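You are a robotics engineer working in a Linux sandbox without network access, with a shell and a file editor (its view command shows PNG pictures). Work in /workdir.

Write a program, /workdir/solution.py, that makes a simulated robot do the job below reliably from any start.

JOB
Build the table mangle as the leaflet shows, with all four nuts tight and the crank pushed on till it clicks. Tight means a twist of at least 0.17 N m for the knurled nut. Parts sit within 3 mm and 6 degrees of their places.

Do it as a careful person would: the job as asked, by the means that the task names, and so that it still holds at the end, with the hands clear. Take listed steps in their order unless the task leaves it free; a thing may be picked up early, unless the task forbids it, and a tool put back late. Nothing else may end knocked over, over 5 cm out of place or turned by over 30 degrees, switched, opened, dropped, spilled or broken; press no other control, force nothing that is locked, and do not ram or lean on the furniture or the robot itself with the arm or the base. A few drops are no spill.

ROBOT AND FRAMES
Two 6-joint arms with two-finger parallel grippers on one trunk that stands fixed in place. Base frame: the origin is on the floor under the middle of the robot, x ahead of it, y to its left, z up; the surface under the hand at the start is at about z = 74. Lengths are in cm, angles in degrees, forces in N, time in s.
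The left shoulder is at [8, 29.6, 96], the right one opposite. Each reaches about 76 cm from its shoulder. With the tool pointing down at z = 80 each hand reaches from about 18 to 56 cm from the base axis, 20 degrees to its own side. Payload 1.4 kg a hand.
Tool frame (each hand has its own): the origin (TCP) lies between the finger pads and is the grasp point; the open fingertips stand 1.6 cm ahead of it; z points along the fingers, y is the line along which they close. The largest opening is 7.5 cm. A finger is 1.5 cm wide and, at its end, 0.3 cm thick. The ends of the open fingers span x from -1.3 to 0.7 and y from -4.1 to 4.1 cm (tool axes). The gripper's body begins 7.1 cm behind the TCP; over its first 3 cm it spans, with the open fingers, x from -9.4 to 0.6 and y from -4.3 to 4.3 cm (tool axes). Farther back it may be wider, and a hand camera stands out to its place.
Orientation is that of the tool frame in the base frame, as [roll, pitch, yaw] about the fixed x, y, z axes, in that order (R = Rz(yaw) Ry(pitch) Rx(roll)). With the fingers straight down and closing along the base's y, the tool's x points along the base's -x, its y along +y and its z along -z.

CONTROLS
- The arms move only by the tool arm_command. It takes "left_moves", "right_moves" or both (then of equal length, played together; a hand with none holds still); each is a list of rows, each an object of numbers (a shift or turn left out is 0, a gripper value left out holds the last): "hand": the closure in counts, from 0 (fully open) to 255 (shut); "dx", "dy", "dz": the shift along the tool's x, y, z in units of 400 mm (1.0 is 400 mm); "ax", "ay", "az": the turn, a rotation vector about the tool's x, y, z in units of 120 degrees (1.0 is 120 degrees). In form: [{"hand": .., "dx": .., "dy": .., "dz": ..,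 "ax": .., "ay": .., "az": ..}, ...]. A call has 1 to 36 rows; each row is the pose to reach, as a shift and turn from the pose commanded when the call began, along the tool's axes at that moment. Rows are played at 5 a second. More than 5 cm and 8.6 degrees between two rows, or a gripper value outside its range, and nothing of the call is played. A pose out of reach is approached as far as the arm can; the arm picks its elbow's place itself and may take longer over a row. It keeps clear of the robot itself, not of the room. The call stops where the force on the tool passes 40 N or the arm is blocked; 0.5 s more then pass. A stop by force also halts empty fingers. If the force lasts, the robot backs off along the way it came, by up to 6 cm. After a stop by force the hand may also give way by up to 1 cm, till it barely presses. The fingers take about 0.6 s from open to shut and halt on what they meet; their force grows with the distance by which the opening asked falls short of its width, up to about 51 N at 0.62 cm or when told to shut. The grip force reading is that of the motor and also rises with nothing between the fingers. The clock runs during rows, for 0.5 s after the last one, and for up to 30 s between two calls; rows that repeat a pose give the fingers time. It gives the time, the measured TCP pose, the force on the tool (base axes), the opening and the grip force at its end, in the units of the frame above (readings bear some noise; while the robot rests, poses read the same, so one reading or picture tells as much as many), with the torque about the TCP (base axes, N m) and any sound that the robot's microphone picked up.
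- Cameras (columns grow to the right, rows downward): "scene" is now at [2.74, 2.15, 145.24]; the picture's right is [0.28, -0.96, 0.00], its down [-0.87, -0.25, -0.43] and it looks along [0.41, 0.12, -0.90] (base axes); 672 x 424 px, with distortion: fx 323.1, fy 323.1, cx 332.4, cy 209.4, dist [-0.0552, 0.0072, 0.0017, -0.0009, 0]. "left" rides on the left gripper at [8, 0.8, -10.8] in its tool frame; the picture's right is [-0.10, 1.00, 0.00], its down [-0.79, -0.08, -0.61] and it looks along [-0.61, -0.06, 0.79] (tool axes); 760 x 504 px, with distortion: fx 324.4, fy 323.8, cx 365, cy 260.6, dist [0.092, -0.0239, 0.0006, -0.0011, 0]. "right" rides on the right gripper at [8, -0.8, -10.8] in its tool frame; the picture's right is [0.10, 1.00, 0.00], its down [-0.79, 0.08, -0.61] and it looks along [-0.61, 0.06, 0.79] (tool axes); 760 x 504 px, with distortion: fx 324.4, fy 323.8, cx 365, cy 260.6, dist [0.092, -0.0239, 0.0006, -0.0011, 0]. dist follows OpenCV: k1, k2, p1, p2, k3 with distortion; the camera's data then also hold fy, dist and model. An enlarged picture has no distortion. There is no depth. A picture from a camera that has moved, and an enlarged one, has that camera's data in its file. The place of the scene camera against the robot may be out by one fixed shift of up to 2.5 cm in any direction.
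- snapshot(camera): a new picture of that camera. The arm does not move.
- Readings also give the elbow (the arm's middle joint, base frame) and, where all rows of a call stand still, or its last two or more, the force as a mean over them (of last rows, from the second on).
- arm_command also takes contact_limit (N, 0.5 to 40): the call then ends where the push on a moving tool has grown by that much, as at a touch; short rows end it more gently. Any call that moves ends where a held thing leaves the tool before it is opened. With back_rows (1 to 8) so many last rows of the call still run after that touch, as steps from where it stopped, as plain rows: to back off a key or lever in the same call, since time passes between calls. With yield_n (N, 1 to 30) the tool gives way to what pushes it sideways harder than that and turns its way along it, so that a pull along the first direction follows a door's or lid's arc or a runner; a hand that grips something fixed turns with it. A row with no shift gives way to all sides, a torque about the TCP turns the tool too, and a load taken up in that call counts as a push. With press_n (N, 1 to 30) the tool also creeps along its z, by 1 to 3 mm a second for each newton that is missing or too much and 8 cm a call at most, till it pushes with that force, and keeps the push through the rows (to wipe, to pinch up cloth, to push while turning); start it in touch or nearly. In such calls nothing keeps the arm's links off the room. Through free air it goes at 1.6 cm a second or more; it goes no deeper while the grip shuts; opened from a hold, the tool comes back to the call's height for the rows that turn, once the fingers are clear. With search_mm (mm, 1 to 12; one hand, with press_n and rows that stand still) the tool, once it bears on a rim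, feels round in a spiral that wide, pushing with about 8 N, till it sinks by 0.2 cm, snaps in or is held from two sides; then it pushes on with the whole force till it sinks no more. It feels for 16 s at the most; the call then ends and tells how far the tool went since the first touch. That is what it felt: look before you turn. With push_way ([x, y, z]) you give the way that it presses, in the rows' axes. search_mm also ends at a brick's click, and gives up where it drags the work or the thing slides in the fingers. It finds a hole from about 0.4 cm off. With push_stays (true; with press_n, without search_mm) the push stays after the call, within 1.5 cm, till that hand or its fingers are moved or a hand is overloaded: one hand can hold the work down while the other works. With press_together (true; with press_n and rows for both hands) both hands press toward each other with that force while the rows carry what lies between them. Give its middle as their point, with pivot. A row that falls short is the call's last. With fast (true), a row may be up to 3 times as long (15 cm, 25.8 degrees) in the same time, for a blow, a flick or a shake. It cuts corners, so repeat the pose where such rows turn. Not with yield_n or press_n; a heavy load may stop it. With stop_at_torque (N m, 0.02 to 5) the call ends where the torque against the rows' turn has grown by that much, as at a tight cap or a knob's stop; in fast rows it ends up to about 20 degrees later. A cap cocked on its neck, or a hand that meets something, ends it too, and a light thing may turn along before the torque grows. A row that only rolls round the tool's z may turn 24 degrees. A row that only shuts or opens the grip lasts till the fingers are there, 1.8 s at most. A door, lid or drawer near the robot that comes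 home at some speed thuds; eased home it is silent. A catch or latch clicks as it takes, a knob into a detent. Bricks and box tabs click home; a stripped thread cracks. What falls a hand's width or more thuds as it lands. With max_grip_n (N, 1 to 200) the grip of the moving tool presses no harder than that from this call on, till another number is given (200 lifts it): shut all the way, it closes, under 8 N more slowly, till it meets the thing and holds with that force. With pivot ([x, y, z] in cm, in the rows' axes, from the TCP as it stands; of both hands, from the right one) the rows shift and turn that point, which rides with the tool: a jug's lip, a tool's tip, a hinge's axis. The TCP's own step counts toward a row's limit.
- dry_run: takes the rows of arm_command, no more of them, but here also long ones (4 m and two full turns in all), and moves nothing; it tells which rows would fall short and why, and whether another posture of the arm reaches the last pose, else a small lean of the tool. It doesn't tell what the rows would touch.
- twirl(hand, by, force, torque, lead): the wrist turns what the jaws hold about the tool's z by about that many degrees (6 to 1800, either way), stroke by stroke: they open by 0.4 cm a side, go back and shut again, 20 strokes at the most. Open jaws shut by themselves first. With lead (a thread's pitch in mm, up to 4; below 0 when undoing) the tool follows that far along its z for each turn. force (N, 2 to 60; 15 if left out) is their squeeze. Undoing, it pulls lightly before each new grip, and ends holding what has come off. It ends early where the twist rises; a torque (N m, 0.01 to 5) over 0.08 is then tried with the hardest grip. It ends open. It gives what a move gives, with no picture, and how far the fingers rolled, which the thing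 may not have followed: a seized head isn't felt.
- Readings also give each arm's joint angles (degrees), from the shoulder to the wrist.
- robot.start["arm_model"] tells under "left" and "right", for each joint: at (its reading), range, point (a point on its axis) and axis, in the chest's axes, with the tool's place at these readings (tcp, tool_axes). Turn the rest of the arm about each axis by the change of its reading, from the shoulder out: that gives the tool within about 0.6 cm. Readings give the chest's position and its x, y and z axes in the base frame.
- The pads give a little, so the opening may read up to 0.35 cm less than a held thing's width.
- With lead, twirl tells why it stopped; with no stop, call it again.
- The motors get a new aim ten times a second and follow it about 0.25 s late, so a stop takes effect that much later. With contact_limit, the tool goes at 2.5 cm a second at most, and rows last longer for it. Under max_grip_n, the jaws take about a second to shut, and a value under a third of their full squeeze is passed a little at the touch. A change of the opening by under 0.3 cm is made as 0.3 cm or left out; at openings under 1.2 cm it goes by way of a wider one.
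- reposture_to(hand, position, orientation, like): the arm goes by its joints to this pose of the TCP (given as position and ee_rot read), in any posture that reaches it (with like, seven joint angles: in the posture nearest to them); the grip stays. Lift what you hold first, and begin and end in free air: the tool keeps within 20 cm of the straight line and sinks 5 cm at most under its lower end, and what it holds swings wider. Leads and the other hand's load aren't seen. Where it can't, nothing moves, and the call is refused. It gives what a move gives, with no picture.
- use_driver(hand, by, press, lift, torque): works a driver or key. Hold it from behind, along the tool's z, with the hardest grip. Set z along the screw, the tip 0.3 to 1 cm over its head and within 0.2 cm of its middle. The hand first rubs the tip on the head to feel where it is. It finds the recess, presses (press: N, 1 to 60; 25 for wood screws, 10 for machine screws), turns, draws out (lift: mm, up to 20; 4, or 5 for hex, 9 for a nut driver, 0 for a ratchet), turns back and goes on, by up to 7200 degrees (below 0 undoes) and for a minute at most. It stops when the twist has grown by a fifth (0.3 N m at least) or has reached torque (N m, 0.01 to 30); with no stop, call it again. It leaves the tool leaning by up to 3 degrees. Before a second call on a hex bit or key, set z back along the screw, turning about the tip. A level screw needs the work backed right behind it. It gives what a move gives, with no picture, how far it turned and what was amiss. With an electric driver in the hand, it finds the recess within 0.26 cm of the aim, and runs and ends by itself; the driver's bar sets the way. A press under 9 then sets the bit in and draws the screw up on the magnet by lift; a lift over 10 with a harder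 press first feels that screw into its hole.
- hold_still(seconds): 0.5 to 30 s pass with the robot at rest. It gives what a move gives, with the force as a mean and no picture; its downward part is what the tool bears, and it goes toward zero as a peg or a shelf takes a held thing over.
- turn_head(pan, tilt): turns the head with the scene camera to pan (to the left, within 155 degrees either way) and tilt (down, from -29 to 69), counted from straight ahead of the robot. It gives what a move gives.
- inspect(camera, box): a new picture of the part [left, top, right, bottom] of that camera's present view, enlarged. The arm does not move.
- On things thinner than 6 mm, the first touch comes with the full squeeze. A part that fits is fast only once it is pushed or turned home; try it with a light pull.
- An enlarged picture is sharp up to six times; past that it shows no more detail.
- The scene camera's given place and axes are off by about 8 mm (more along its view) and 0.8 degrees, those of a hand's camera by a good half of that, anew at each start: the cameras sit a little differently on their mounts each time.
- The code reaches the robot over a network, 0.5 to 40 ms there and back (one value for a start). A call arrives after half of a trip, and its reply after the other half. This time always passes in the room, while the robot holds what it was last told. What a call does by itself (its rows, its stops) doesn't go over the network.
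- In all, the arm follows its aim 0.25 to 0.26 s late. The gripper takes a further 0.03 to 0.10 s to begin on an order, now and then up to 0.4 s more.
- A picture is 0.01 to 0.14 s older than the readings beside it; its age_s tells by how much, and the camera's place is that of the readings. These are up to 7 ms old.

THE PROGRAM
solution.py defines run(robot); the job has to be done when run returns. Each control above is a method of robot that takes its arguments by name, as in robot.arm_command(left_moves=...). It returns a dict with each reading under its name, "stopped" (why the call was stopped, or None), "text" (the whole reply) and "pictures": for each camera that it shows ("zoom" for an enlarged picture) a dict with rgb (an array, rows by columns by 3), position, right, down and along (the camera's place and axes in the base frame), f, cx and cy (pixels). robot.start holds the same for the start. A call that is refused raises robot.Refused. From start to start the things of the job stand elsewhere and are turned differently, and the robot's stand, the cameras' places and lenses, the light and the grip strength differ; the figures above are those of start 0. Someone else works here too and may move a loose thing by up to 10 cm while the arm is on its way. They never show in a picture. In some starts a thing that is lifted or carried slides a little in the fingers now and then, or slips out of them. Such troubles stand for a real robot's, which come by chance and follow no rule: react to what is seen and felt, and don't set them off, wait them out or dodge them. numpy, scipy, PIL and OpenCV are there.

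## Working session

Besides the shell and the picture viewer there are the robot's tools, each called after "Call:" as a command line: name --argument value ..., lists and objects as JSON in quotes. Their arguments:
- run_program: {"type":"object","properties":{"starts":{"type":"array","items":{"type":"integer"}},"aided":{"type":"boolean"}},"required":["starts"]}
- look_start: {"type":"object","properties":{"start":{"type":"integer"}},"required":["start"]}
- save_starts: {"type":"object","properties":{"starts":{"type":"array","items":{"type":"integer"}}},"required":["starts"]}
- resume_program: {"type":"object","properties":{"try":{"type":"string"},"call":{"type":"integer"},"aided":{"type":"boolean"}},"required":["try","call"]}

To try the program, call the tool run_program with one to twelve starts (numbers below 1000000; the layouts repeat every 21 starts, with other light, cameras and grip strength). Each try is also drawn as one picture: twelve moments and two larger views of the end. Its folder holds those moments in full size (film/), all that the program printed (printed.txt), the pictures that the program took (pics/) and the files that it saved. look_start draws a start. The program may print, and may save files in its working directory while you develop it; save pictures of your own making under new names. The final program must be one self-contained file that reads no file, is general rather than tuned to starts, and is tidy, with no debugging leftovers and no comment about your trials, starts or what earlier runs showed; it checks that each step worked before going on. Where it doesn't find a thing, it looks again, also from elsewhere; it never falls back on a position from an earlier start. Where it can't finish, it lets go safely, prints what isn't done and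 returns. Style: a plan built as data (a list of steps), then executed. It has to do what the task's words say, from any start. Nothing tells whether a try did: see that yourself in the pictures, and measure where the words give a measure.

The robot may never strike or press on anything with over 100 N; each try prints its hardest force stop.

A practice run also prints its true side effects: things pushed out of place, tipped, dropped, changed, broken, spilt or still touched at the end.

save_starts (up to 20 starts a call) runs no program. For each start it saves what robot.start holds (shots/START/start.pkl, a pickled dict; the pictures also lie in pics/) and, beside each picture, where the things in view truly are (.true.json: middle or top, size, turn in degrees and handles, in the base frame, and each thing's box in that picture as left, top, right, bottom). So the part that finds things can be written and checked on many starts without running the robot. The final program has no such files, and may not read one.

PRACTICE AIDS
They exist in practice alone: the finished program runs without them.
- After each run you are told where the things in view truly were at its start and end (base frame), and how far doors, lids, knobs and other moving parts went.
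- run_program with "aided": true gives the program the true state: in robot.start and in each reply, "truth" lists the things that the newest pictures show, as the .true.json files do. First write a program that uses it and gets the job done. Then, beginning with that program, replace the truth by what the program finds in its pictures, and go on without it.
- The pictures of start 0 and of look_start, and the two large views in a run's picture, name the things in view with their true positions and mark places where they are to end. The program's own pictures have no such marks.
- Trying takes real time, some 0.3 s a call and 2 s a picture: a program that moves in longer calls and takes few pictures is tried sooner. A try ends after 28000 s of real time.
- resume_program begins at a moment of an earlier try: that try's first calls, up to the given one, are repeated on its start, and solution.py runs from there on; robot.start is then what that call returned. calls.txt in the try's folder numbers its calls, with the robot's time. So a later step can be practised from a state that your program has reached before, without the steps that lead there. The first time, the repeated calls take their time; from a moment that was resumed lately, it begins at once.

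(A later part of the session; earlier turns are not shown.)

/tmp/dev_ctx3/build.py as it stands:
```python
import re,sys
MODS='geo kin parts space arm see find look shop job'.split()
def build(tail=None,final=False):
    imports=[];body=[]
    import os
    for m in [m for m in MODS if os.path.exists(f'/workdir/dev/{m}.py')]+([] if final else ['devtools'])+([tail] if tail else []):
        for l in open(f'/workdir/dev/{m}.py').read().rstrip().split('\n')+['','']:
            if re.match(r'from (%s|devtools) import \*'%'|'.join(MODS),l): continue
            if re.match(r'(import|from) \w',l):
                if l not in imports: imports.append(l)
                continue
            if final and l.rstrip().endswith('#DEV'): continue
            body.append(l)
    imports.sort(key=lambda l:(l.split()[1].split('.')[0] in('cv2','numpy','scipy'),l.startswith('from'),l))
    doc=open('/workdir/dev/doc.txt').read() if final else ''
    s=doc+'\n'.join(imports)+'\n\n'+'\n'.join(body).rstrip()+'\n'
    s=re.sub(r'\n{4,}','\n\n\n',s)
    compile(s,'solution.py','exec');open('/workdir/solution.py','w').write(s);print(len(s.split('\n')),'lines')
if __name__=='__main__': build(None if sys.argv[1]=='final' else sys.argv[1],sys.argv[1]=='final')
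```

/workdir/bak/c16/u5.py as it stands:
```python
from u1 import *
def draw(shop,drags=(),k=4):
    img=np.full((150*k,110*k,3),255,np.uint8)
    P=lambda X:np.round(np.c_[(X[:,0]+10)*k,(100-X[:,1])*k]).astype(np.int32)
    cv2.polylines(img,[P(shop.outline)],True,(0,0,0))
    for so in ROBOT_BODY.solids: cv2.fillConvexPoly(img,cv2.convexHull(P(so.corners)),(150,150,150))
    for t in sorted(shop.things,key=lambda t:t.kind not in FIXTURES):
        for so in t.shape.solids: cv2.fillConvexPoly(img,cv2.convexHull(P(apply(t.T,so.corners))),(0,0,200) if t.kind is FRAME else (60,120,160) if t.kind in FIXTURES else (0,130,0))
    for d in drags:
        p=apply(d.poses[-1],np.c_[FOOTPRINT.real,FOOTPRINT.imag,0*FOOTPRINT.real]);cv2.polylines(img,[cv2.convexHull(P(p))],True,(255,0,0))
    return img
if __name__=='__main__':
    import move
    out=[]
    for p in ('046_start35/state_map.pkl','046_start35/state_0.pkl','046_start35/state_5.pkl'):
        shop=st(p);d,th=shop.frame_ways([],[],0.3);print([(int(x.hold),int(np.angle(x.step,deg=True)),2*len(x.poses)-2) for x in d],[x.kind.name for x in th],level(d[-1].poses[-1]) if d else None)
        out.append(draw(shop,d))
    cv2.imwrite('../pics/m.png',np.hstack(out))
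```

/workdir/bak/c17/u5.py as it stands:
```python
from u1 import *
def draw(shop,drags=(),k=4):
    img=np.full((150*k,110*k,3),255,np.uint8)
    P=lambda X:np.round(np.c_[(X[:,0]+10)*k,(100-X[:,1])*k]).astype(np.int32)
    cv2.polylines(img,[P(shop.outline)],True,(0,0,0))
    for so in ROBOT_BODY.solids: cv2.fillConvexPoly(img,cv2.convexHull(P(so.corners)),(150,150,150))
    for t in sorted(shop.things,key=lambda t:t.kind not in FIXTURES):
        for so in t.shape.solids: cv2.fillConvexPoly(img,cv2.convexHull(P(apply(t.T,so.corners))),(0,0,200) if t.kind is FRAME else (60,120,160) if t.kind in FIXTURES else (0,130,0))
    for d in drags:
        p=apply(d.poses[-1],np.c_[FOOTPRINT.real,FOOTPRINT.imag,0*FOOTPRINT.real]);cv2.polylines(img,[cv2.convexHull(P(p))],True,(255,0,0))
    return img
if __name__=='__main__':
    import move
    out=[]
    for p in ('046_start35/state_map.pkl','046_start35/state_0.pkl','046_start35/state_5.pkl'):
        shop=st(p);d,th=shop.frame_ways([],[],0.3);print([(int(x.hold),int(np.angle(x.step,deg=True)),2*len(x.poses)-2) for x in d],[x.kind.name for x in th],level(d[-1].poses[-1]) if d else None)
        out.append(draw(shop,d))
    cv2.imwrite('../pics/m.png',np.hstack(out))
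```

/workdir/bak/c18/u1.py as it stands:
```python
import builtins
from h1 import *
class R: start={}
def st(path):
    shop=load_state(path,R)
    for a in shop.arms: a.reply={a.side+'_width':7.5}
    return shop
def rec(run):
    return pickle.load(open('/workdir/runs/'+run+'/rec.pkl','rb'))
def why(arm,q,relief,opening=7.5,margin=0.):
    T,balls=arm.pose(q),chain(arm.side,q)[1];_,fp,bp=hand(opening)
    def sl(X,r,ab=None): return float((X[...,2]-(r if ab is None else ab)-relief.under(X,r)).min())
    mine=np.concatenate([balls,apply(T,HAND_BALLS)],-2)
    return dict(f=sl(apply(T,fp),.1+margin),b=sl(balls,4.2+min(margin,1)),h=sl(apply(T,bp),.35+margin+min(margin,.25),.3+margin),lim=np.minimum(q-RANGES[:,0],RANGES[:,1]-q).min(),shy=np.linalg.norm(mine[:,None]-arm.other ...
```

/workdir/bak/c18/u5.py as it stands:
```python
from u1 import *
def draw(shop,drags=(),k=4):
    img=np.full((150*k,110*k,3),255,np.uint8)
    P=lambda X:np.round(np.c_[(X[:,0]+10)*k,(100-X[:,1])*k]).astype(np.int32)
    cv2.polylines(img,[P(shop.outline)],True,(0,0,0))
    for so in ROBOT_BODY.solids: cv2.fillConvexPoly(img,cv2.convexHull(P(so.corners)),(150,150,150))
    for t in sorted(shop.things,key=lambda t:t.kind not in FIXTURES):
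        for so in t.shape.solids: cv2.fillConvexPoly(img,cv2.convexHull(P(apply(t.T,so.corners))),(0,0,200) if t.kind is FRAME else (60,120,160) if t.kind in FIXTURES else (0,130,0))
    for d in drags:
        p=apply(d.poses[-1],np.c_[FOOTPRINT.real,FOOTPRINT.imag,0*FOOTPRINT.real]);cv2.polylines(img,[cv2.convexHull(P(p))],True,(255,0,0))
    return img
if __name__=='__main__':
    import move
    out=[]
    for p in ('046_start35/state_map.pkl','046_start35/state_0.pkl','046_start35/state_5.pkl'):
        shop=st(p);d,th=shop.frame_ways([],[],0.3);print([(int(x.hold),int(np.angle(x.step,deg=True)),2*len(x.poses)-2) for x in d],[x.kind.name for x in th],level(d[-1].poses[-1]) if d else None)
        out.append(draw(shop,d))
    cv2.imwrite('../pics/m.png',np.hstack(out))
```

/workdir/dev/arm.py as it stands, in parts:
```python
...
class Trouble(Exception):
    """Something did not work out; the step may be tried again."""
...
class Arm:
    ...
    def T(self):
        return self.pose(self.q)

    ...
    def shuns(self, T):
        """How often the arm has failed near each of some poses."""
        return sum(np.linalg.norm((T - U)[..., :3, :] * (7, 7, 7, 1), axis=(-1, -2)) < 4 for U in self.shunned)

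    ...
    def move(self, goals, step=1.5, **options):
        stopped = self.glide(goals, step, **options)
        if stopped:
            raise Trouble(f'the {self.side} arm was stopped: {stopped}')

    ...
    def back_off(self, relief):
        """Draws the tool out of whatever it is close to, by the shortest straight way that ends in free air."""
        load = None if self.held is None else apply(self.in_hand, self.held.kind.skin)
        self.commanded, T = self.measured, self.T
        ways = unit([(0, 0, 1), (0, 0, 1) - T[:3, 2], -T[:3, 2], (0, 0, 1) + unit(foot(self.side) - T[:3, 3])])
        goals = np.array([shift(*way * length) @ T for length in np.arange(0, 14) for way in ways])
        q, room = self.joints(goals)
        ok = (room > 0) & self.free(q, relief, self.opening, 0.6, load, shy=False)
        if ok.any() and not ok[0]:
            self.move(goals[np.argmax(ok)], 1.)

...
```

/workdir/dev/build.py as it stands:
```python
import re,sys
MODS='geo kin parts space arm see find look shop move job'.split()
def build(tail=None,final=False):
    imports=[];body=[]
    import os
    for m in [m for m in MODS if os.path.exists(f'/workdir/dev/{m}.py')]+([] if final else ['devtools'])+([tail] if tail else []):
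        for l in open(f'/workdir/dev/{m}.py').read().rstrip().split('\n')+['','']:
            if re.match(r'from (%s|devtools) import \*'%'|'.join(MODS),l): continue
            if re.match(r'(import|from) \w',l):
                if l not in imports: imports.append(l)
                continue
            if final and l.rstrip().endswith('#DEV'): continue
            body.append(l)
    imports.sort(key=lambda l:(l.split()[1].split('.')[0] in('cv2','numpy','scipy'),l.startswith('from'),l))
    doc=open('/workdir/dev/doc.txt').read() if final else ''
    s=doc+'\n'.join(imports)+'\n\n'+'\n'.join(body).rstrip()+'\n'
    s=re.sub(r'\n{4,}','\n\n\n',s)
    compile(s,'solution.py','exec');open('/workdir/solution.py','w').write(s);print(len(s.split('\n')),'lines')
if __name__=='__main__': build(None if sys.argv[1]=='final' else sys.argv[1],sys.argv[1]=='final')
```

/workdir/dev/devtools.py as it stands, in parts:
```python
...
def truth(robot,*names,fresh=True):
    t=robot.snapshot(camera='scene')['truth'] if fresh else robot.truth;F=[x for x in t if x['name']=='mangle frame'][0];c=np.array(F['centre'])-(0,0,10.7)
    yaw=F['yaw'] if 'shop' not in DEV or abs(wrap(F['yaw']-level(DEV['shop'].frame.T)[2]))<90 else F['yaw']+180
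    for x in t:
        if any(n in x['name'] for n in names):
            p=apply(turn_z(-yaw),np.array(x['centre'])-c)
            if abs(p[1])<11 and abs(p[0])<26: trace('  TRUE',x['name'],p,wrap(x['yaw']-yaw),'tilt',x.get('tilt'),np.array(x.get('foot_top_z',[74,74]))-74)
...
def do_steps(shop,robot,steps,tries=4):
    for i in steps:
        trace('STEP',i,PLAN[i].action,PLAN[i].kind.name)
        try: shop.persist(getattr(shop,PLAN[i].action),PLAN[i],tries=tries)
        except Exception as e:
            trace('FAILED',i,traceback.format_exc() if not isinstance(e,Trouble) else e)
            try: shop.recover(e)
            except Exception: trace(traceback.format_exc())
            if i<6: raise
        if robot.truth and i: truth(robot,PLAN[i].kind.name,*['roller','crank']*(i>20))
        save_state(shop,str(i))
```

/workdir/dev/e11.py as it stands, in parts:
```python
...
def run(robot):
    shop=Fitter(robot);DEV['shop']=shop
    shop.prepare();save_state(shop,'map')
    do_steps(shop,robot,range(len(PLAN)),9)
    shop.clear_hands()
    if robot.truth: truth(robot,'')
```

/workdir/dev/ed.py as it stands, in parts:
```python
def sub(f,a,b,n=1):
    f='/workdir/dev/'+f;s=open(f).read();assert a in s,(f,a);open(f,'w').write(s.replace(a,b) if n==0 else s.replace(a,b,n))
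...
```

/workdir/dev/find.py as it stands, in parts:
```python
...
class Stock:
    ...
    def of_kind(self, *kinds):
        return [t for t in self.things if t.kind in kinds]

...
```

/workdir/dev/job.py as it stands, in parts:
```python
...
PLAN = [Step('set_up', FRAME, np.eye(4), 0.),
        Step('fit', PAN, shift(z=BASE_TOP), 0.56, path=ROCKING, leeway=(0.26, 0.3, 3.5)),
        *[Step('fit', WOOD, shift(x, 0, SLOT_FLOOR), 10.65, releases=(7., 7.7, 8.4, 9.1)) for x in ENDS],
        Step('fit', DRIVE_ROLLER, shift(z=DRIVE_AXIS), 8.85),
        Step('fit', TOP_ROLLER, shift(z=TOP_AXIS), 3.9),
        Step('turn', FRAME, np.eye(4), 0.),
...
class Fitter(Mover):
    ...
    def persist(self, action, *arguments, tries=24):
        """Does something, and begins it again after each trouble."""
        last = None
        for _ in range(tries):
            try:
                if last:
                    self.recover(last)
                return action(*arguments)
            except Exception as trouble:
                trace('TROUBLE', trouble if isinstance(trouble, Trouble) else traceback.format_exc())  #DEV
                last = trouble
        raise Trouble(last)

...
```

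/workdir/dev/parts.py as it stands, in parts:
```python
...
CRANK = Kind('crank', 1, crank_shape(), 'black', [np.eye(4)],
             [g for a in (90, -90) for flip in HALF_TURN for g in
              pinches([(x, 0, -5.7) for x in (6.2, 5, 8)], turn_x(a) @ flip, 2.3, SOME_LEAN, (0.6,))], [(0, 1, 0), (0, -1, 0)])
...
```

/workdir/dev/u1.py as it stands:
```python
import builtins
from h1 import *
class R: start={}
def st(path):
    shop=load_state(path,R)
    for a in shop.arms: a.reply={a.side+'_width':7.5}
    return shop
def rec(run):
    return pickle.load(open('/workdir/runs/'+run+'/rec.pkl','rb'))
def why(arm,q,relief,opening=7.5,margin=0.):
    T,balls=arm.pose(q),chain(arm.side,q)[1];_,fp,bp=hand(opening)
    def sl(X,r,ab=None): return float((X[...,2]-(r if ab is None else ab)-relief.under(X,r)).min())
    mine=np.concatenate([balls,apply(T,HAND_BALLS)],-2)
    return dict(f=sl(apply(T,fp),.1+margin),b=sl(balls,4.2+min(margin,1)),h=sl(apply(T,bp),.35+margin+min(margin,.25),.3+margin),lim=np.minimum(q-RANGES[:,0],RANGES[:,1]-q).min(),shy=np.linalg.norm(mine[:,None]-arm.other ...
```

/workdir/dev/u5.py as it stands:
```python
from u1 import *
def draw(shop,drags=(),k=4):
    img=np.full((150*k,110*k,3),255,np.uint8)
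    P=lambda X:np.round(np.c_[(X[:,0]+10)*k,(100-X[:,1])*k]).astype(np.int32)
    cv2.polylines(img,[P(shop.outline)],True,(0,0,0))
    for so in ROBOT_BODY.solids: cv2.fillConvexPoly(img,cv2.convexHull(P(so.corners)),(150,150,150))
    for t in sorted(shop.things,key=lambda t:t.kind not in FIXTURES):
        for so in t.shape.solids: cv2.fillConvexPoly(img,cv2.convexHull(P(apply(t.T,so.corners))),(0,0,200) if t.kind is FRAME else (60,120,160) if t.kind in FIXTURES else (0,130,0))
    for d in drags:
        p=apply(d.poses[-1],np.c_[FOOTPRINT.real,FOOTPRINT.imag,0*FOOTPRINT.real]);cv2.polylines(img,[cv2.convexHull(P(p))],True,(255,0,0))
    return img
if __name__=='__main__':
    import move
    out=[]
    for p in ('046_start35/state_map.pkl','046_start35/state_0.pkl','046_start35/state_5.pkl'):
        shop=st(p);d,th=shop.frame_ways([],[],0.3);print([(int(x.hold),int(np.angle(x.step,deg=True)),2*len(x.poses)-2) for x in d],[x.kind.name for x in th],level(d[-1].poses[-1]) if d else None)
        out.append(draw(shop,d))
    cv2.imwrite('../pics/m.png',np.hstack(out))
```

```bash
cd /workdir/dev && export PYTHONPATH=.:$PYTHONPATH && python3 - <<'E'
from ed import *
sub('arm.py',"self.move(goals[np.argmax(ok)], 1.)","self.move(goals[np.argmax(ok / (1 + self.shuns(goals)))], 1.)")
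sub('devtools.py',"        if robot.truth and i: truth(robot,PLAN[i].kind.name,*['roller','crank']*(i>20))","""        try:
            if robot.truth and i: truth(robot,PLAN[i].kind.name,*['roller','crank']*(i>20))
        except IndexError: pass""")
sub('job.py',"""                last = trouble
        raise Trouble(last)""","""                print(f'Trouble in {action.__name__}: {trouble}.')
                last = trouble
        raise Trouble(last)""")
sub('e11.py',"range(len(PLAN)),9)","range(len(PLAN)),14)")
E
cat > doc.txt <<'E'
"""Builds the table mangle of the leaflet with two arms.

The things on the table are found by fitting models of them to the pictures of the scene camera and the hands' cameras.
The same pictures give the errors of the arms. Then the steps of PLAN are done one after another: each part is gripped,
lined up with the frame in the pictures, put in and looked at again. A step that goes wrong is begun anew.

Lengths are in centimetres and angles in degrees unless noted. Poses are 4 x 4 matrices, in the base frame unless noted.
"""
E
python3 build.py final && python3 -m pyflakes ../solution.py; python3 build.py e11; mkdir -p ../bak/c19; cp *.py doc.txt ../bak/c19/; rm -rf ../runs/052_*/pics
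```

```text
3352 lines
3528 lines
python3.13: No module named pyflakes
```

Call:
run_program --starts '[102,84,80,72,64,66,67]'

```text
start 102: the program ran to its end; ended at 3155 s after 1887 calls; force stops 0; side effects: none; picture: runs/053_start102/film.png
truly, at the start (base frame, cm): mangle frame middle [52.9, 10.4, 84.7], turned 87.0 degrees; drip pan middle [39.0, 59.9, 75.0], turned -168.0 degrees; drive roller middle [56.4, 31.9, 77.4], turned 84.0 degrees; top roller middle [55.8, 40.7, 77.4], turned -96.0 degrees; wooden bearing middle [49.1, -22.5, 75.1], turned -19.0 degrees; brass bearing middle [53.2, -9.5, 76.1], turned -134.0 degrees; coil spring middle [50.5, -15.9, 75.3], turned -167.0 degrees; feed board middle [43.4, -21.5, 74.6], turned -89.0 degrees; brass bearing middle [65.9, -12.2, 76.1], turned -49.0 degrees; coil spring middle [30.5, -27.2, 76.2], turned -127.0 degrees; feed board middle [55.2, -34.2, 74.6], turned -90.0 degrees; top rail middle [35.4, 11.8, 75.9], turned -97.0 degrees; knurled nut middle [36.9, -29.0, 75.7], turned 46.0 degrees; knurled nut middle [62.1, -18.1, 74.8], turned -19.0 degrees; knurled nut middle [66.5, -25.2, 74.8], turned -113.0 degrees; knurled nut middle [31.9, -35.5, 75.1], turned -2.0 degrees
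truly, at the end (base frame, cm): mangle frame middle [38.2, 13.4, 84.7], turned 72.0 degrees; drip pan middle [38.1, 13.3, 76.4], turned 72.0 degrees; drive roller middle [37.7, 12.2, 82.2], turned -18.0 degrees; top roller middle [38.2, 13.6, 87.1], turned 162.0 degrees; brass bearing middle [34.2, 1.5, 89.6], turned -108.0 degrees; feed board middle [44.8, 11.2, 83.0], turned -108.0 degrees; brass bearing middle [42.1, 25.2, 89.6], turned -108.0 degrees; coil spring middle [42.0, 25.2, 91.8], turned -101.0 degrees; feed board middle [31.5, 15.6, 83.0], turned -108.0 degrees; top rail middle [38.1, 13.4, 95.2], turned -108.0 degrees; knurled nut middle [37.0, 0.6, 94.9], turned 24.0 degrees; knurled nut middle [31.5, 2.4, 94.9], turned -58.0 degrees; knurled nut middle [39.4, 26.2, 94.9], turned 161.0 degrees; knurled nut middle [44.9, 24.3, 94.9], turned 125.0 degrees; crank middle [31.9, -5.3, 79.3], turned -14.0 degrees; wide peg board middle [32.6, -21.2, 74.9], turned -93.0 degrees
Trouble in fit: the wooden bearing lies otherwise than it seemed.
Trouble in fit: the wooden bearing lies otherwise than it seemed.
Trouble in fit: the spring does not sit in its place.
Trouble in tighten: the nut is not to be made out on its stud.
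Trouble in fit: no grip is to be had on the crank.
Trouble in fit: the crank does not go in.
Trouble in fit: the crank lies badly in the fingers.

start 84: the program ran to its end; ended at 3628 s after 2068 calls; force stops 0; side effects: none; picture: runs/053_start84/film.png
truly, at the start (base frame, cm): mangle frame middle [53.8, 19.4, 84.7], turned 178.0 degrees; drip pan middle [40.2, 64.6, 75.0], turned 13.0 degrees; drive roller middle [45.3, 40.9, 77.4], turned 93.0 degrees; top roller middle [43.4, 49.5, 77.4], turned -87.0 degrees; wooden bearing middle [59.6, -6.9, 75.1], turned 80.0 degrees; brass bearing middle [46.0, -14.9, 76.1], turned -130.0 degrees; coil spring middle [47.6, 5.2, 75.3], turned -57.0 degrees; feed board middle [39.5, -12.0, 74.6], turned -90.0 degrees; wooden bearing middle [33.0, 30.3, 75.1], turned -175.0 degrees; brass bearing middle [45.7, -7.4, 76.1], turned -3.0 degrees; coil spring middle [24.3, -24.9, 76.2], turned -39.0 degrees; feed board middle [53.5, -12.0, 74.6], turned -90.0 degrees; top rail middle [24.8, 21.6, 75.9], turned 92.0 degrees; knurled nut middle [41.0, 6.1, 74.8], turned 132.0 degrees; knurled nut middle [34.9, -10.6, 75.1], turned 97.0 degrees; knurled nut middle [42.9, -24.3, 75.0], turned 77.0 degrees
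truly, at the end (base frame, cm): mangle frame middle [40.0, 18.7, 84.7], turned -140.0 degrees; drip pan middle [39.9, 18.7, 76.4], turned 40.0 degrees; drive roller middle [38.8, 17.7, 82.2], turned -50.0 degrees; top roller middle [40.0, 18.8, 87.1], turned -50.0 degrees; brass bearing middle [30.3, 10.7, 89.6], turned -140.0 degrees; coil spring middle [30.3, 10.5, 91.8], turned 178.0 degrees; feed board middle [44.4, 13.3, 83.0], turned 39.0 degrees; wooden bearing middle [30.4, 10.7, 80.7], turned 40.0 degrees; brass bearing middle [49.6, 26.6, 89.6], turned 40.0 degrees; coil spring middle [49.8, 26.6, 91.8], turned -69.0 degrees; feed board middle [35.5, 24.1, 83.0], turned 40.0 degrees; top rail middle [40.0, 18.7, 95.2], turned -140.0 degrees; knurled nut middle [32.2, 8.5, 94.9], turned -172.0 degrees; knurled nut middle [51.5, 24.4, 94.9], turned 127.0 degrees; knurled nut middle [28.5, 13.0, 94.9], turned 115.0 degrees; knurled nut middle [47.8, 28.9, 94.9], turned 45.0 degrees
 on their way round the knurled nut.
Trouble in fit: no grip is to be had on the knurled nut.
Trouble in fit: no grip is to be had on the knurled nut.
Trouble in fit: the left arm was stopped: stopped in row 32 (left hand): the held thing left the tool; the commanded pose is now the measured one.
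Trouble in fit: the feed board lies badly in the fingers.
Trouble in fit: a straight move leaves the reach of the arm.
Trouble in fit: no free way for the left arm.
Trouble in fit: no free way for the left arm.
Trouble in fit: no free way for the left arm.
Trouble in fit: no free way for the left arm.
Trouble in fit: no free way for the left arm.
Trouble in fit: no free way for the right arm.
Trouble in fit: no free way for the right arm.
Trouble in fit: no free way for the right arm.
Trouble in fit: no free way for the right arm.
Trouble in fit: no free way for the right arm.
Trouble in fit: no free way for the right arm.
Trouble in fit: no free way for the right arm.
Trouble in fit: no free way for the right arm.
Trouble in click: no free way for the right arm.
Trouble in click: no free way for the left arm.
Trouble in click: no free way for the left arm.
Trouble in click: no free way for the left arm.
Trouble in click: no free way for the right arm.
Trouble in click: no free way for the right arm.
Trouble in click: no free way for the right arm.
Trouble in click: no free way for the right arm.
Trouble in click: no free way for the left arm.
Trouble in click: no free way for the right arm.
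Trouble in click: no free way for the right arm.
Trouble in click: no free way for the left arm.
Trouble in click: no free way for the left arm.
Trouble in click: no free way for the left arm.
Trouble in hang: 'NoneType' object has no attribute 'T'.
Trouble in hang: 'NoneType' object has no attribute 'T'.
Trouble in hang: 'NoneType' object has no attribute 'T'.
Trouble in hang: 'NoneType' object has no attribute 'T'.
Trouble in hang: 'NoneType' object has no attribute 'T'.
Trouble in hang: 'NoneType' object has no attribute 'T'.
Trouble in hang: 'NoneType' object has no attribute 'T'.
Trouble in hang: 'NoneType' object has no attribute 'T'.
Trouble in hang: 'NoneType' object has no attribute 'T'.
Trouble in hang: 'NoneType' object has no attribute 'T'.
Trouble in hang: 'NoneType' object has no attribute 'T'.
Trouble in hang: 'NoneType' object has no attribute 'T'.
Trouble in hang: 'NoneType' object has no attribute 'T'.
Trouble in hang: 'NoneType' object has no attribute 'T'.

start 80: the program ran to its end; ended at 772 s after 402 calls; force stops 0; side effects: none; picture: runs/053_start80/film.png
truly, at the start (base frame, cm): mangle frame middle [38.7, 53.9, 84.7], turned -54.0 degrees; drip pan middle [-8.6, 75.0, 75.0], turned -16.0 degrees; drive roller middle [18.1, 64.5, 77.4], turned 134.0 degrees; top roller middle [11.0, 69.8, 77.4], turned -46.0 degrees; wooden bearing middle [39.7, 11.8, 75.1], turned -156.0 degrees; brass bearing middle [51.4, 35.5, 76.1], turned 160.0 degrees; coil spring middle [57.7, 2.7, 75.3], turned 97.0 degrees; feed board middle [54.1, 23.0, 74.6], turned -45.0 degrees; wooden bearing middle [64.3, 3.5, 75.1], turned 49.0 degrees; brass bearing middle [43.4, 17.0, 77.0], turned -64.0 degrees; coil spring middle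 [66.6, 9.0, 75.3], turned 122.0 degrees; feed board middle [64.2, 32.9, 74.6], turned -48.0 degrees; top rail middle [25.0, 41.5, 75.9], turned -50.0 degrees; knurled nut middle [73.2, 13.8, 74.8], turned 43.0 degrees; knurled nut middle [50.3, 0.6, 74.8], turned 117.0 degrees; knurled nut middle [62.3, 25.8, 74.8], turned -102.0 degrees
truly, at the end (base frame, cm): mangle frame middle [36.6, 52.3, 84.7], turned -48.0 degrees; drip pan middle [38.8, 53.4, 76.9], turned -52.0 degrees; drive roller middle [18.2, 64.7, 77.4], turned 76.0 degrees; top roller middle [4.7, 70.3, 77.7], turned -2.0 degrees; wooden bearing middle [39.7, 11.8, 75.1], turned -156.0 degrees; brass bearing middle [51.4, 35.5, 76.1], turned 160.0 degrees; coil spring middle [57.7, 2.7, 75.3], turned 97.0 degrees; feed board middle [54.1, 23.0, 74.6], turned -45.0 degrees; brass bearing middle [43.4, 17.0, 77.0], turned -64.0 degrees; feed board middle [64.2, 32.9, 74.6], turned -48.0 degrees; top rail middle [25.0, 41.5, 75.9], turned -50.0 degrees; knurled nut middle [73.2, 13.8, 74.8], turned 43.0 degrees; knurled nut middle [50.3, 0.6, 74.8], turned 117.0 degrees; knurled nut middle [62.3, 25.8, 74.8], turned -102.0 degrees; knurled nut middle [36.7, 27.9, 74.8], turned 76.0 degrees; crank middle [11.5, 87.6, 75.3], turned -43.0 degrees
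Trouble in fit: the left arm was stopped: stopped in row 19 (left hand): the held thing left the tool; the commanded pose is now the measured one.
Trouble in fit: the drip pan is no longer where it was.
Trouble in fit: the drip pan is no longer where it was.
Trouble in fit: no grip is to be had on the drip pan.
Trouble in fit: the drip pan is out of reach.
Trouble in fit: the drip pan is out of reach.
Trouble in fit: the drip pan is out of reach.
Trouble in fit: the drip pan is out of reach.
Trouble in fit: the drip pan has been moved.
Trouble in fit: no grip is to be had on the drip pan.
Trouble in fit: no grip is to be had on the drip pan.
Trouble in fit: no grip is to be had on the drip pan.
Trouble in fit: no grip is to be had on the drip pan.
Trouble in fit: no grip is to be had on the drip pan.

start 72: the program ran to its end; ended at 3017 s after 1562 calls; force stops 4, the hardest at 40 N; side effects: none; picture: runs/053_start72/film.png
truly, at the start (base frame, cm): mangle frame middle [64.9, 16.8, 84.7], turned 82.0 degrees; drip pan middle [34.8, 65.9, 75.0], turned 26.0 degrees; drive roller middle [39.1, 37.4, 77.4], turned 90.0 degrees; top roller middle [37.7, 46.1, 77.4], turned -90.0 degrees; wooden bearing middle [35.2, -16.3, 75.5], turned -11.0 degrees; brass bearing middle [49.6, 6.6, 76.1], turned -106.0 degrees; coil spring middle [48.3, -17.4, 75.3], turned -139.0 degrees; feed board middle [41.8, -10.3, 74.6], turned -86.0 degrees; wooden bearing middle [61.4, -15.2, 75.1], turned -79.0 degrees; brass bearing middle [60.7, -6.7, 76.1], turned -108.0 degrees; coil spring middle [32.6, -0.8, 75.3], turned 88.0 degrees; feed board middle [53.5, -17.0, 74.6], turned -90.0 degrees; top rail middle [37.0, 19.2, 75.9], turned -8.0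 degrees; knurled nut middle [26.6, 5.9, 74.8], turned -103.0 degrees; knurled nut middle [40.1, -28.8, 74.8], turned 115.0 degrees; knurled nut middle [46.1, -5.5, 75.1], turned -89.0 degrees
truly, at the end (base frame, cm): mangle frame middle [39.0, 13.7, 84.7], turned 47.0 degrees; drip pan middle [39.0, 13.7, 76.4], turned 46.0 degrees; drive roller middle [39.9, 14.7, 82.2], turned 137.0 degrees; top roller middle [39.1, 13.7, 87.1], turned -43.0 degrees; wooden bearing middle [47.5, 22.8, 80.7], turned 47.0 degrees; brass bearing middle [47.6, 22.7, 89.6], turned -133.0 degrees; coil spring middle [47.6, 22.7, 91.8], turned 145.0 degrees; feed board middle [33.9, 18.4, 83.0], turned -133.0 degrees; wooden bearing middle [30.4, 4.7, 80.7], turned 47.0 degrees; brass bearing middle [30.4, 4.6, 89.6], turned -133.0 degrees; coil spring middle [30.5, 4.6, 91.8], turned -125.0 degrees; feed board middle [44.2, 8.9, 83.0], turned -133.0 degrees; top rail middle [39.1, 13.7, 95.2], turned 47.0 degrees; knurled nut middle [28.3, 6.6, 94.9], turned 49.0 degrees; knurled nut middle [49.7, 20.8, 94.9], turned 101.0 degrees; knurled nut middle [32.5, 2.6, 94.9], turned -174.0 degrees
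Trouble in fit: the left arm does not get where it is sent.
Trouble in fit: the knurled nut lies otherwise than it seemed.
Trouble in fit: the knurled nut is no longer where it was.
Trouble in fit: no grip is to be had on the crank.
Trouble in fit: no grip is to be had on the crank.
Trouble in fit: no grip is to be had on the crank.
Trouble in fit: no grip is to be had on the crank.
Trouble in fit: no grip is to be had on the crank.
Trouble in fit: no grip is to be had on the crank.
Trouble in fit: no grip is to be had on the crank.
Trouble in fit: no grip is to be had on the crank.
Trouble in fit: no grip is to be had on the crank.
Trouble in fit: no grip is to be had on the crank.
Trouble in fit: no grip is to be had on the crank.
Trouble in fit: no grip is to be had on the crank.
Trouble in fit: no grip is to be had on the crank.
Trouble in fit: no grip is to be had on the crank.
Trouble in click: no grip is to be had on the crank.
Trouble in click: no grip is to be had on the crank.
Trouble in click: no grip is to be had on the crank.
Trouble in click: no grip is to be had on the crank.
Trouble in click: no grip is to be had on the crank.
Trouble in click: no grip is to be had on the crank.
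Trouble in click: no grip is to be had on the crank.
Trouble in click: no grip is to be had on the crank.
Trouble in click: no grip is to be had on the crank.
Trouble in click: no grip is to be had on the crank.
Trouble in click: no grip is to be had on the crank.
Trouble in click: no grip is to be had on the crank.
Trouble in click: no grip is to be had on the crank.
Trouble in click: no grip is to be had on the crank.
Trouble in hang: 'NoneType' object has no attribute 'T'.
Trouble in hang: 'NoneType' object has no attribute 'T'.
Trouble in hang: 'NoneType' object has no attribute 'T'.
Trouble in hang: 'NoneType' object has no attribute 'T'.
Trouble in hang: 'NoneType' object has no attribute 'T'.
Trouble in hang: 'NoneType' object has no attribute 'T'.
Trouble in hang: 'NoneType' object has no attribute 'T'.
Trouble in hang: 'NoneType' object has no attribute 'T'.
Trouble in hang: 'NoneType' object has no attribute 'T'.
Trouble in hang: 'NoneType' object has no attribute 'T'.
Trouble in hang: 'NoneType' object has no attribute 'T'.
Trouble in hang: 'NoneType' object has no attribute 'T'.
Trouble in hang: 'NoneType' object has no attribute 'T'.
Trouble in hang: 'NoneType' object has no attribute 'T'.

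start 64: the program ran to its end; ended at 3241 s after 1812 calls; force stops 0; side effects: none; picture: runs/053_start64/film.png
truly, at the start (base frame, cm): mangle frame middle [60.8, 16.9, 84.7], turned 95.0 degrees; drip pan middle [45.7, 63.7, 75.0], turned -151.0 degrees; drive roller middle [48.9, 38.4, 77.4], turned 86.0 degrees; top roller middle [48.2, 47.2, 77.4], turned -94.0 degrees; wooden bearing middle [44.4, 6.4, 75.1], turned 17.0 degrees; brass bearing middle [70.1, -21.7, 76.1], turned 161.0 degrees; coil spring middle [46.3, -0.1, 75.3], turned 96.0 degrees; feed board middle [49.5, -17.0, 74.6], turned -90.0 degrees; wooden bearing middle [31.1, -11.6, 75.7], turned -55.0 degrees; brass bearing middle [41.4, -35.3, 76.1], turned 123.0 degrees; coil spring middle [55.3, -28.3, 75.3], turned 29.0 degrees; feed board middle [63.5, -17.0, 74.6], turned -90.0 degrees; top rail middle [36.2, 15.0, 75.9], turned -93.0 degrees; knurled nut middle [56.9, -20.7, 74.8], turned -148.0 degrees; knurled nut middle [40.3, -11.3, 75.7], turned -114.0 degrees; knurled nut middle [36.7, -28.4, 75.7], turned -92.0 degrees
truly, at the end (base frame, cm): mangle frame middle [41.3, 17.4, 84.7], turned 81.0 degrees; drip pan middle [41.2, 17.4, 76.4], turned 81.0 degrees; drive roller middle [41.1, 16.1, 82.2], turned -8.0 degrees; top roller middle [41.2, 17.5, 87.1], turned -9.0 degrees; wooden bearing middle [39.4, 5.0, 80.7], turned 81.0 degrees; brass bearing middle [43.2, 29.7, 89.6], turned -99.0 degrees; coil spring middle [43.2, 29.6, 91.8], turned -60.0 degrees; feed board middle [48.2, 16.3, 83.0], turned 82.0 degrees; wooden bearing middle [43.1, 29.7, 80.7], turned 81.0 degrees; brass bearing middle [39.4, 5.0, 89.6], turned 81.0 degrees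; coil spring middle [39.5, 5.0, 91.8], turned -19.0 degrees; feed board middle [34.3, 18.4, 83.0], turned -99.0 degrees; top rail middle [41.3, 17.4, 95.2], turned -99.0 degrees; knurled nut middle [36.5, 5.5, 94.9], turned -79.0 degrees; knurled nut middle [42.3, 4.6, 94.9], turned -126.0 degrees; knurled nut middle [40.3, 30.2, 94.9], turned -103.0 degrees
Trouble in set_up: the left arm was stopped: it would meet the robot itself.
Trouble in set_up: the left arm was stopped: it would meet the robot itself.
Trouble in set_up: the left arm was stopped: it would meet the robot itself.
Trouble in set_up: the left arm was stopped: it would meet the robot itself.
Trouble in set_up: the left arm was stopped: it would meet the robot itself.
Trouble in tighten: the nut is not to be made out on its stud.
Trouble in fit: no grip is to be had on the feed board.
Trouble in fit: no grip is to be had on the crank.
Trouble in hang: a part does not stay where it is pushed.

start 66: the program ran to its end; ended at 2980 s after 1625 calls; force stops 3, the hardest at 44 N; side effects: none; picture: runs/053_start66/film.png
truly, at the start (base frame, cm): mangle frame middle [48.6, 28.1, 84.7], turned -180.0 degrees; drip pan middle [48.2, 43.7, 75.0], turned 11.0 degrees; drive roller middle [47.9, 53.9, 77.4], turned 91.0 degrees; top roller middle [46.4, 62.6, 77.4], turned -90.0 degrees; wooden bearing middle [41.8, -24.3, 75.1], turned 75.0 degrees; brass bearing middle [20.0, -1.6, 75.5], turned 128.0 degrees; coil spring middle [47.1, -10.3, 75.3], turned -148.0 degrees; feed board middle [39.5, -2.0, 74.6], turned -90.0 degrees; wooden bearing middle [45.1, 6.2, 75.1], turned 37.0 degrees; brass bearing middle [34.4, -2.7, 76.5], turned 168.0 degrees; coil spring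 middle [23.2, -21.3, 75.3], turned -38.0 degrees; feed board middle [56.1, 1.4, 74.6], turned -96.0 degrees; top rail middle [26.2, 33.4, 75.9], turned -92.0 degrees; knurled nut middle [46.4, -19.0, 74.8], turned -169.0 degrees; knurled nut middle [29.9, 14.2, 74.8], turned 168.0 degrees; knurled nut middle [29.7, -0.1, 75.7], turned -6.0 degrees
truly, at the end (base frame, cm): mangle frame middle [42.4, 30.8, 84.7], turned 95.0 degrees; drip pan middle [42.4, 30.7, 76.4], turned -85.0 degrees; drive roller middle [42.6, 29.5, 82.2], turned -175.0 degrees; top roller middle [42.5, 30.9, 87.1], turned 5.0 degrees; wooden bearing middle [41.3, 43.3, 80.7], turned -85.0 degrees; brass bearing middle [41.4, 43.3, 89.6], turned 95.0 degrees; coil spring middle [41.5, 43.2, 91.8], turned -97.0 degrees; feed board middle [49.5, 31.4, 83.0], turned -85.0 degrees; wooden bearing middle [43.5, 18.4, 80.7], turned 95.0 degrees; brass bearing middle [43.6, 18.4, 89.6], turned -85.0 degrees; feed board middle [35.5, 30.2, 83.0], turned -85.0 degrees; top rail middle [42.4, 30.7, 95.2], turned 95.0 degrees; knurled nut middle [38.5, 43.0, 94.9], turned 158.0 degrees; knurled nut middle [40.6, 18.1, 94.9], turned 154.0 degrees; knurled nut middle [46.4, 18.6, 94.9], turned 29.0 degrees; knurled nut middle [44.3, 43.5, 94.9], turned -9.0 degrees
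Trouble in fit: the brass bearing is no longer where it was.
Trouble in fit: no grip is to be had on the brass bearing.
Trouble in fit: no grip is to be had on the brass bearing.
Trouble in fit: the left arm was stopped: stopped in row 5 (left hand): the held thing left the tool; the commanded pose is now the measured one.
Trouble in tighten: the nut is not to be made out on its stud.
Trouble in fit: no grip is to be had on the crank.

start 67: the program ran to its end; ended at 2653 s after 1478 calls; force stops 0; side effects: none; picture: runs/053_start67/film.png
truly, at the start (base frame, cm): mangle frame middle [49.6, 22.8, 84.7], turned -86.0 degrees; drip pan middle [34.5, 67.7, 75.0], turned 6.0 degrees; drive roller middle [38.4, 44.0, 77.4], turned 89.0 degrees; top roller middle [37.0, 52.7, 77.4], turned -91.0 degrees; wooden bearing middle [64.3, 0.0, 75.1], turned 121.0 degrees; brass bearing middle [61.6, -13.0, 76.1], turned 5.0 degrees; coil spring middle [48.0, 0.9, 75.3], turned 83.0 degrees; feed board middle [39.5, -12.0, 74.6], turned -90.0 degrees; wooden bearing middle [46.9, -19.0, 75.1], turned 76.0 degrees; brass bearing middle [47.7, -27.7, 76.1], turned -48.0 degrees; coil spring middle [43.6, -9.8, 75.3], turned -8.0 degrees; feed board middle [53.5, -12.0, 74.6], turned -90.0 degrees; top rail middle [28.9, 18.3, 75.9], turned 105.0 degrees; knurled nut middle [26.1, -11.6, 75.7], turned -121.0 degrees; knurled nut middle [30.8, -19.3, 75.7], turned 18.0 degrees; knurled nut middle [37.9, -31.2, 74.8], turned 109.0 degrees
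truly, at the end (base frame, cm): mangle frame middle [42.4, 21.0, 84.7], turned -115.0 degrees; drip pan middle [42.3, 21.1, 76.4], turned -115.0 degrees; drive roller middle [41.8, 19.9, 82.2], turned -25.0 degrees; top roller middle [42.4, 21.1, 87.2], turned -24.0 degrees; brass bearing middle [47.6, 32.3, 89.7], turned -115.0 degrees; coil spring middle [37.0, 9.6, 91.8], turned -2.0 degrees; feed board middle [48.7, 18.0, 83.0], turned -115.0 degrees; wooden bearing middle [37.0, 9.7, 80.7], turned 65.0 degrees; brass bearing middle [37.0, 9.7, 89.6], turned 65.0 degrees; coil spring middle [47.6, 32.3, 91.9], turned -33.0 degrees; feed board middle [36.0, 23.9, 83.0], turned -115.0 degrees; top rail middle [42.3, 21.0, 95.2], turned -115.0 degrees; knurled nut middle [39.7, 8.5, 94.9], turned -86.0 degrees; knurled nut middle [50.3, 31.1, 94.9], turned -13.0 degrees; knurled nut middle [45.0, 33.6, 94.9], turned -42.0 degrees; knurled nut middle [34.4, 10.9, 94.9], turned -108.0 degrees
Trouble in fit: the right arm was stopped: stopped in row 10 (right hand): the held thing left the tool; the commanded pose is now the measured one.
Trouble in fit: no grip is to be had on the brass bearing.
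Trouble in fit: the left arm was stopped: stopped in row 6 (left hand): the held thing left the tool; the commanded pose is now the measured one.
Trouble in fit: no free way for the left arm.
Trouble in fit: no grip is to be had on the crank.
Trouble in centre: the end of the top roller is not to be made out.
```

```bash
cd /workdir; for f in runs/053*/log.txt; do echo $f $(grep STATE $f | tail -1) $(grep -c TROUBLE $f); done; grep -n -E 'STEP|TROUBLE|FAILED' runs/053_start84/log.txt | cut -c1-130 | awk -F: '{print $2 $3}' | uniq -c -f1 | head -70
```

```text
runs/053_start102/log.txt c1883 STATE 25 t=3144 real=4740 cpu=485 MB=544 7
runs/053_start64/log.txt c1807 STATE 25 t=3229 real=4782 cpu=465 MB=614 9
runs/053_start66/log.txt c1620 STATE 25 t=2970 real=4373 cpu=494 MB=596 6
runs/053_start67/log.txt c1473 STATE 25 t=2642 real=3966 cpu=411 MB=504 6
runs/053_start72/log.txt c1557 STATE 25 t=3006 real=4392 cpu=519 MB=586 45
runs/053_start80/log.txt c173 STATE 0 t=366 real=573 cpu=135 MB=490 14
runs/053_start84/log.txt c2063 STATE 25 t=3620 real=4916 cpu=621 MB=697 51
      1 c127 STEP 0 set_up frame
      1 c304 STEP 1 fit drip pan
      1 c308 TROUBLE the drip pan is no longer where it was
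      1 c370 STEP 2 fit wooden bearing
      1 c408 STEP 3 fit wooden bearing
      1 c465 STEP 4 fit drive roller
      1 c504 STEP 5 fit top roller
      1 c546 STEP 6 turn frame
      1 c547 STEP 7 fit brass bearing
      1 c586 STEP 8 fit brass bearing
      1 c630 STEP 9 fit spring
      1 c667 STEP 10 fit spring
      1 c789 TROUBLE the spring does not sit in its place
      1 c829 STEP 11 fit top rail
      1 c861 STEP 12 fit knurled nut
      1 c934 STEP 13 tighten knurled nut
      1 c1002 STEP 14 fit knurled nut
      1 c1039 STEP 15 tighten knurled nut
      1 c1113 STEP 16 fit knurled nut
      1 c1143 TROUBLE the knurled nut has missed its pin
      1 c1186 STEP 17 tighten knurled nut
      1 c1269 STEP 18 fit knurled nut
      1 c1282 TROUBLE no grip is to be had on the knurled nut
      1 c1291 TROUBLE the fingers met something on their way round the knurled nut
      2 c1303 TROUBLE no grip is to be had on the knurled nut
      1 c1370 STEP 19 tighten knurled nut
      1 c1434 STEP 20 fit feed board
      1 c1467 STEP 21 fit feed board
      1 c1503 TROUBLE the left arm was stopped stopped in row 32 (left hand)
      1 c1534 TROUBLE the feed board lies badly in the fingers
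      1 c1572 STEP 22 fit crank
      1 c1580 TROUBLE a straight move leaves the reach of the arm
      5 c1609 TROUBLE no free way for the left arm
      8 c1708 TROUBLE no free way for the right arm
      1 c1814 FAILED 22 no free way for the right arm
      1 c1821 STEP 23 click crank
      1 c1830 TROUBLE no free way for the right arm
      3 c1850 TROUBLE no free way for the left arm
      4 c1900 TROUBLE no free way for the right arm
      1 c1963 TROUBLE no free way for the left arm
      2 c1982 TROUBLE no free way for the right arm
      3 c2018 TROUBLE no free way for the left arm
      1 c2048 FAILED 23 no free way for the left arm
      1 c2055 STEP 24 centre drive roller
      1 c2062 STEP 25 hang crank
     14 c2062 TROUBLE Traceback (most recent call last)
      1 c2062 FAILED 25 'NoneType' object has no attribute 'T'
```

```bash
cd /workdir; W=190 ./L 053_start84 1572 1720 ' (sided|room|rest|side|rock|stroke|lower|ERR|align) ' | head -50; echo; W=190 ./L 053_start72 1530 1560 ' (sided|room|rest|side|rock|stroke|lower|ERR|align) ' | head -12; grep -E 'crank end|roller end|STEP (0|1|6|7) ' runs/053_start72/log.txt runs/053_start84/log.txt | cut -c1-170
```

```text
c1572 STATE 21 t=2805 real=4099 cpu=466 MB=697
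c1572 STEP 22 fit crank
c1572 legs crank 2 50.04 left leans 35.08 35.00 [65.64 54.24 75.29] [38.33 71.83 75.28]
c1577 refine crank .62 [1.68 -1.08 .33] .48 #490
c1577 confirm crank .66 1.00
c1580 refine crank .05 [.01 -.02 .04] .16 #491
c1580 refine crank .69 [.99 -.40 .27] .25 #492
c1580 TROUBLE a straight move leaves the reach of the arm
c1581 legs crank 2 50.11 left leans 44.99 45.00 [68.30 52.70 75.90] [37.33 72.83 75.28]
c1585 refine crank .61 [-1.28 .43 -.20] .66 #493
c1585 confirm crank .67 .93
c1588 refine crank .11 [-.04 -.02 -.16] .28 #494
c1588 refine crank .68 [-.59 .51 -.28] .57 #495
c1592 gripped crank 2.51 50.40 [-.20 -.01 -.06 -.11 .07 -.17]
c1596 held crank .71 [.26 .01 .09 .15 .35 .16] #496
c1599 legs crank 1 35.52 left leans 10 9.52 [40 68.00 75.28] [27.95 8.60 82.34]
c1603 refine crank .52 [.70 -.33 .19] .69 #497
c1603 confirm crank .40 1.00
c1606 refine crank .50 [.02 -.01 -.01] .28 #498
c1608 gripped crank 2.51 50.80 [-.03 -.02 -.17 .30 -.20 .05]
c1609 TROUBLE no free way for the left arm
c1613 held crank .47 [-.03 .01 .07 -.04 1.31 -.02] #499
c1616 legs crank 1 39.19 left leans 25.00 24.57 [40 66.00 75.28] [27.95 8.60 82.34]
c1619 refine crank .51 [.23 -.08 .18] .26 #500
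c1619 confirm crank .39 1.00
c1622 refine crank .52 [0 -.04 -.05] .32 #501
c1624 gripped crank 2.51 51.10 [-.08 .06 .01 -.08 -.26 -.12]
c1625 TROUBLE no free way for the left arm
c1628 held crank .58 [.11 .01 -.05 -.03 .65 -.01] #502
c1631 legs crank 1 39.52 left leans 10 9.52 [39.00 67.00 75.28] [27.95 8.60 82.34]
c1634 refine crank .48 [.13 .08 .18] .35 #503
c1634 confirm crank .36 1.00
c1637 refine crank .47 [-.03 .04 0] .15 #504
c1639 gripped crank 2.51 51.70 [-.03 -.02 -.05 .04 .11 .10]
c1640 TROUBLE no free way for the left arm
c1643 held crank .41 [.15 .01 -.21 -.05 -.97 .04] #505
c1646 legs crank 1 43.19 left leans 25.00 24.57 [39.00 65.00 75.28] [27.95 8.60 82.34]
c1649 refine crank .52 [.06 -.05 .14] .59 #506
c1649 confirm crank .40 1.00
c1652 refine crank .56 [-.02 -.01 -.08] .29 #507
c1654 gripped crank 2.51 51.30 [.03 .09 -.15 -.03 -.02 .11]
c1655 TROUBLE no free way for the left arm
c1658 held crank .56 [-.10 .01 .16 -.05 .57 -.14] #508
c1661 legs crank 1 43.52 left leans 10 9.52 [38.00 66.00 75.28] [27.95 8.60 82.34]
c1664 refine crank .48 [.23 -.05 .17] .33 #509
c1664 confirm crank .36 1.00
c1668 refine crank .46 [-.05 .03 0] .13 #510
c1670 gripped crank 2.51 51.50 [-.06 -.01 -.09 -.16 .08 .08]
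c1671 TROUBLE no free way for the left arm
c1674 held crank .47 [.09 .01 -.05 .07 1.05 -.46] #511

c1530 frame .68 [0 .15 .05 .09 .12 .10] merits [294.16] #453
c1533 held feed board .76 [.18 .02 -.14 .18 .01 .39] #455
c1534 frame .70 [0 .15 0 .06 .08 .14] merits [296.98] #456
c1537 held feed board .79 [.12 .02 -.11 .13 0 .39] #458
c1538 frame .72 [-.02 .04 .01 .10 .04 .01] merits [302.67] #459
c1538 in? [.01 -.07 .72 -.20 .05 -.16]
c1542 frame .68 [-.11 0 .03 .09 .36 .01] merits [264.85 264.65 256.18 259.36 264.41] #461
c1542 fitted feed board .79 [.01 -.07 .07 -2.71 -.12 -.15] #463
c1542 verify .79 (0.21 .04 2.72)
c1543 STATE 21 t=2946 real=4313 cpu=480 MB=503
c1543 STEP 22 fit crank
c1543 TROUBLE no grip is to be had on the crank
runs/053_start72/log.txt:c112 STEP 0 set_up frame
runs/053_start72/log.txt:c289 crank end [37.06 15.08 27.64] [30.00 3.38 1.75] 1.00
runs/053_start72/log.txt:c289 roller end 0.38 30.38
runs/053_start72/log.txt:c289 crank end [37.06 15.08 -152.36] [33.96 3.98 1.76] 0.50
runs/053_start72/log.txt:c289 roller end 9.25 39.25
runs/053_start72/log.txt:c290 STEP 1 fit drip pan
runs/053_start72/log.txt:c491 STEP 6 turn frame
runs/053_start72/log.txt:c491 crank end [36.84 15.12 27.57] [30.00 3.30 1.84] 1.00
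runs/053_start72/log.txt:c750 STEP 7 fit brass bearing
runs/053_start84/log.txt:c127 STEP 0 set_up frame
runs/053_start84/log.txt:c303 crank end [40.10 18.44 -140.55] [0.34 2.83 1.43] 1.00
runs/053_start84/log.txt:c303 roller end 2.96 7.56
runs/053_start84/log.txt:c303 crank end [40.10 18.44 39.45] [30.00 3.24 1.17] 1.00
runs/053_start84/log.txt:c303 roller end 0.30 30.30
runs/053_start84/log.txt:c304 STEP 1 fit drip pan
runs/053_start84/log.txt:c546 STEP 6 turn frame
runs/053_start84/log.txt:c546 crank end [39.88 18.58 -140.20] [0.36 2.54 1.46] 1.00
runs/053_start84/log.txt:c547 STEP 7 fit brass bearing
```

```bash
cd /workdir/dev && export PYTHONPATH=.:$PYTHONPATH && cat > /tmp/t1.py <<'E'
from u5 import *
out=[]
for p in ('053_start84/state_21.pkl','053_start84/state_22.pkl','053_start72/state_21.pkl','053_start80/state_0.pkl'):
    shop=st(p);out.append(draw(shop,k=3))
    for t in shop.of_kind(CRANK): print(p,t.T[:3,3],t.T[:3,0],t.T[:3,2],t.centre)
cv2.imwrite('../pics/m.png',np.hstack(out))
E
rm -f ../pics/m.png; python3 /tmp/t1.py
```

```text
053_start84/state_21.pkl [60.23 55.31 75.28] [0.94 0.34 0.  ] [-0.34  0.94 -0.  ] [65.64 54.24 75.29]
053_start84/state_22.pkl [51.83 -2.33 75.28] [-0.5  -0.87  0.  ] [ 0.87 -0.5   0.  ] [47.   -5.   75.28]
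053_start72/state_21.pkl [47.03 59.26 75.28] [0.95 0.3  0.  ] [-0.3   0.95 -0.  ] [52.4  57.99 75.29]
053_start80/state_0.pkl [ 6.42 86.09 75.58] [0.68 0.73 0.  ] [-0.73  0.68 -0.  ] [11.72 87.63 75.59]
```

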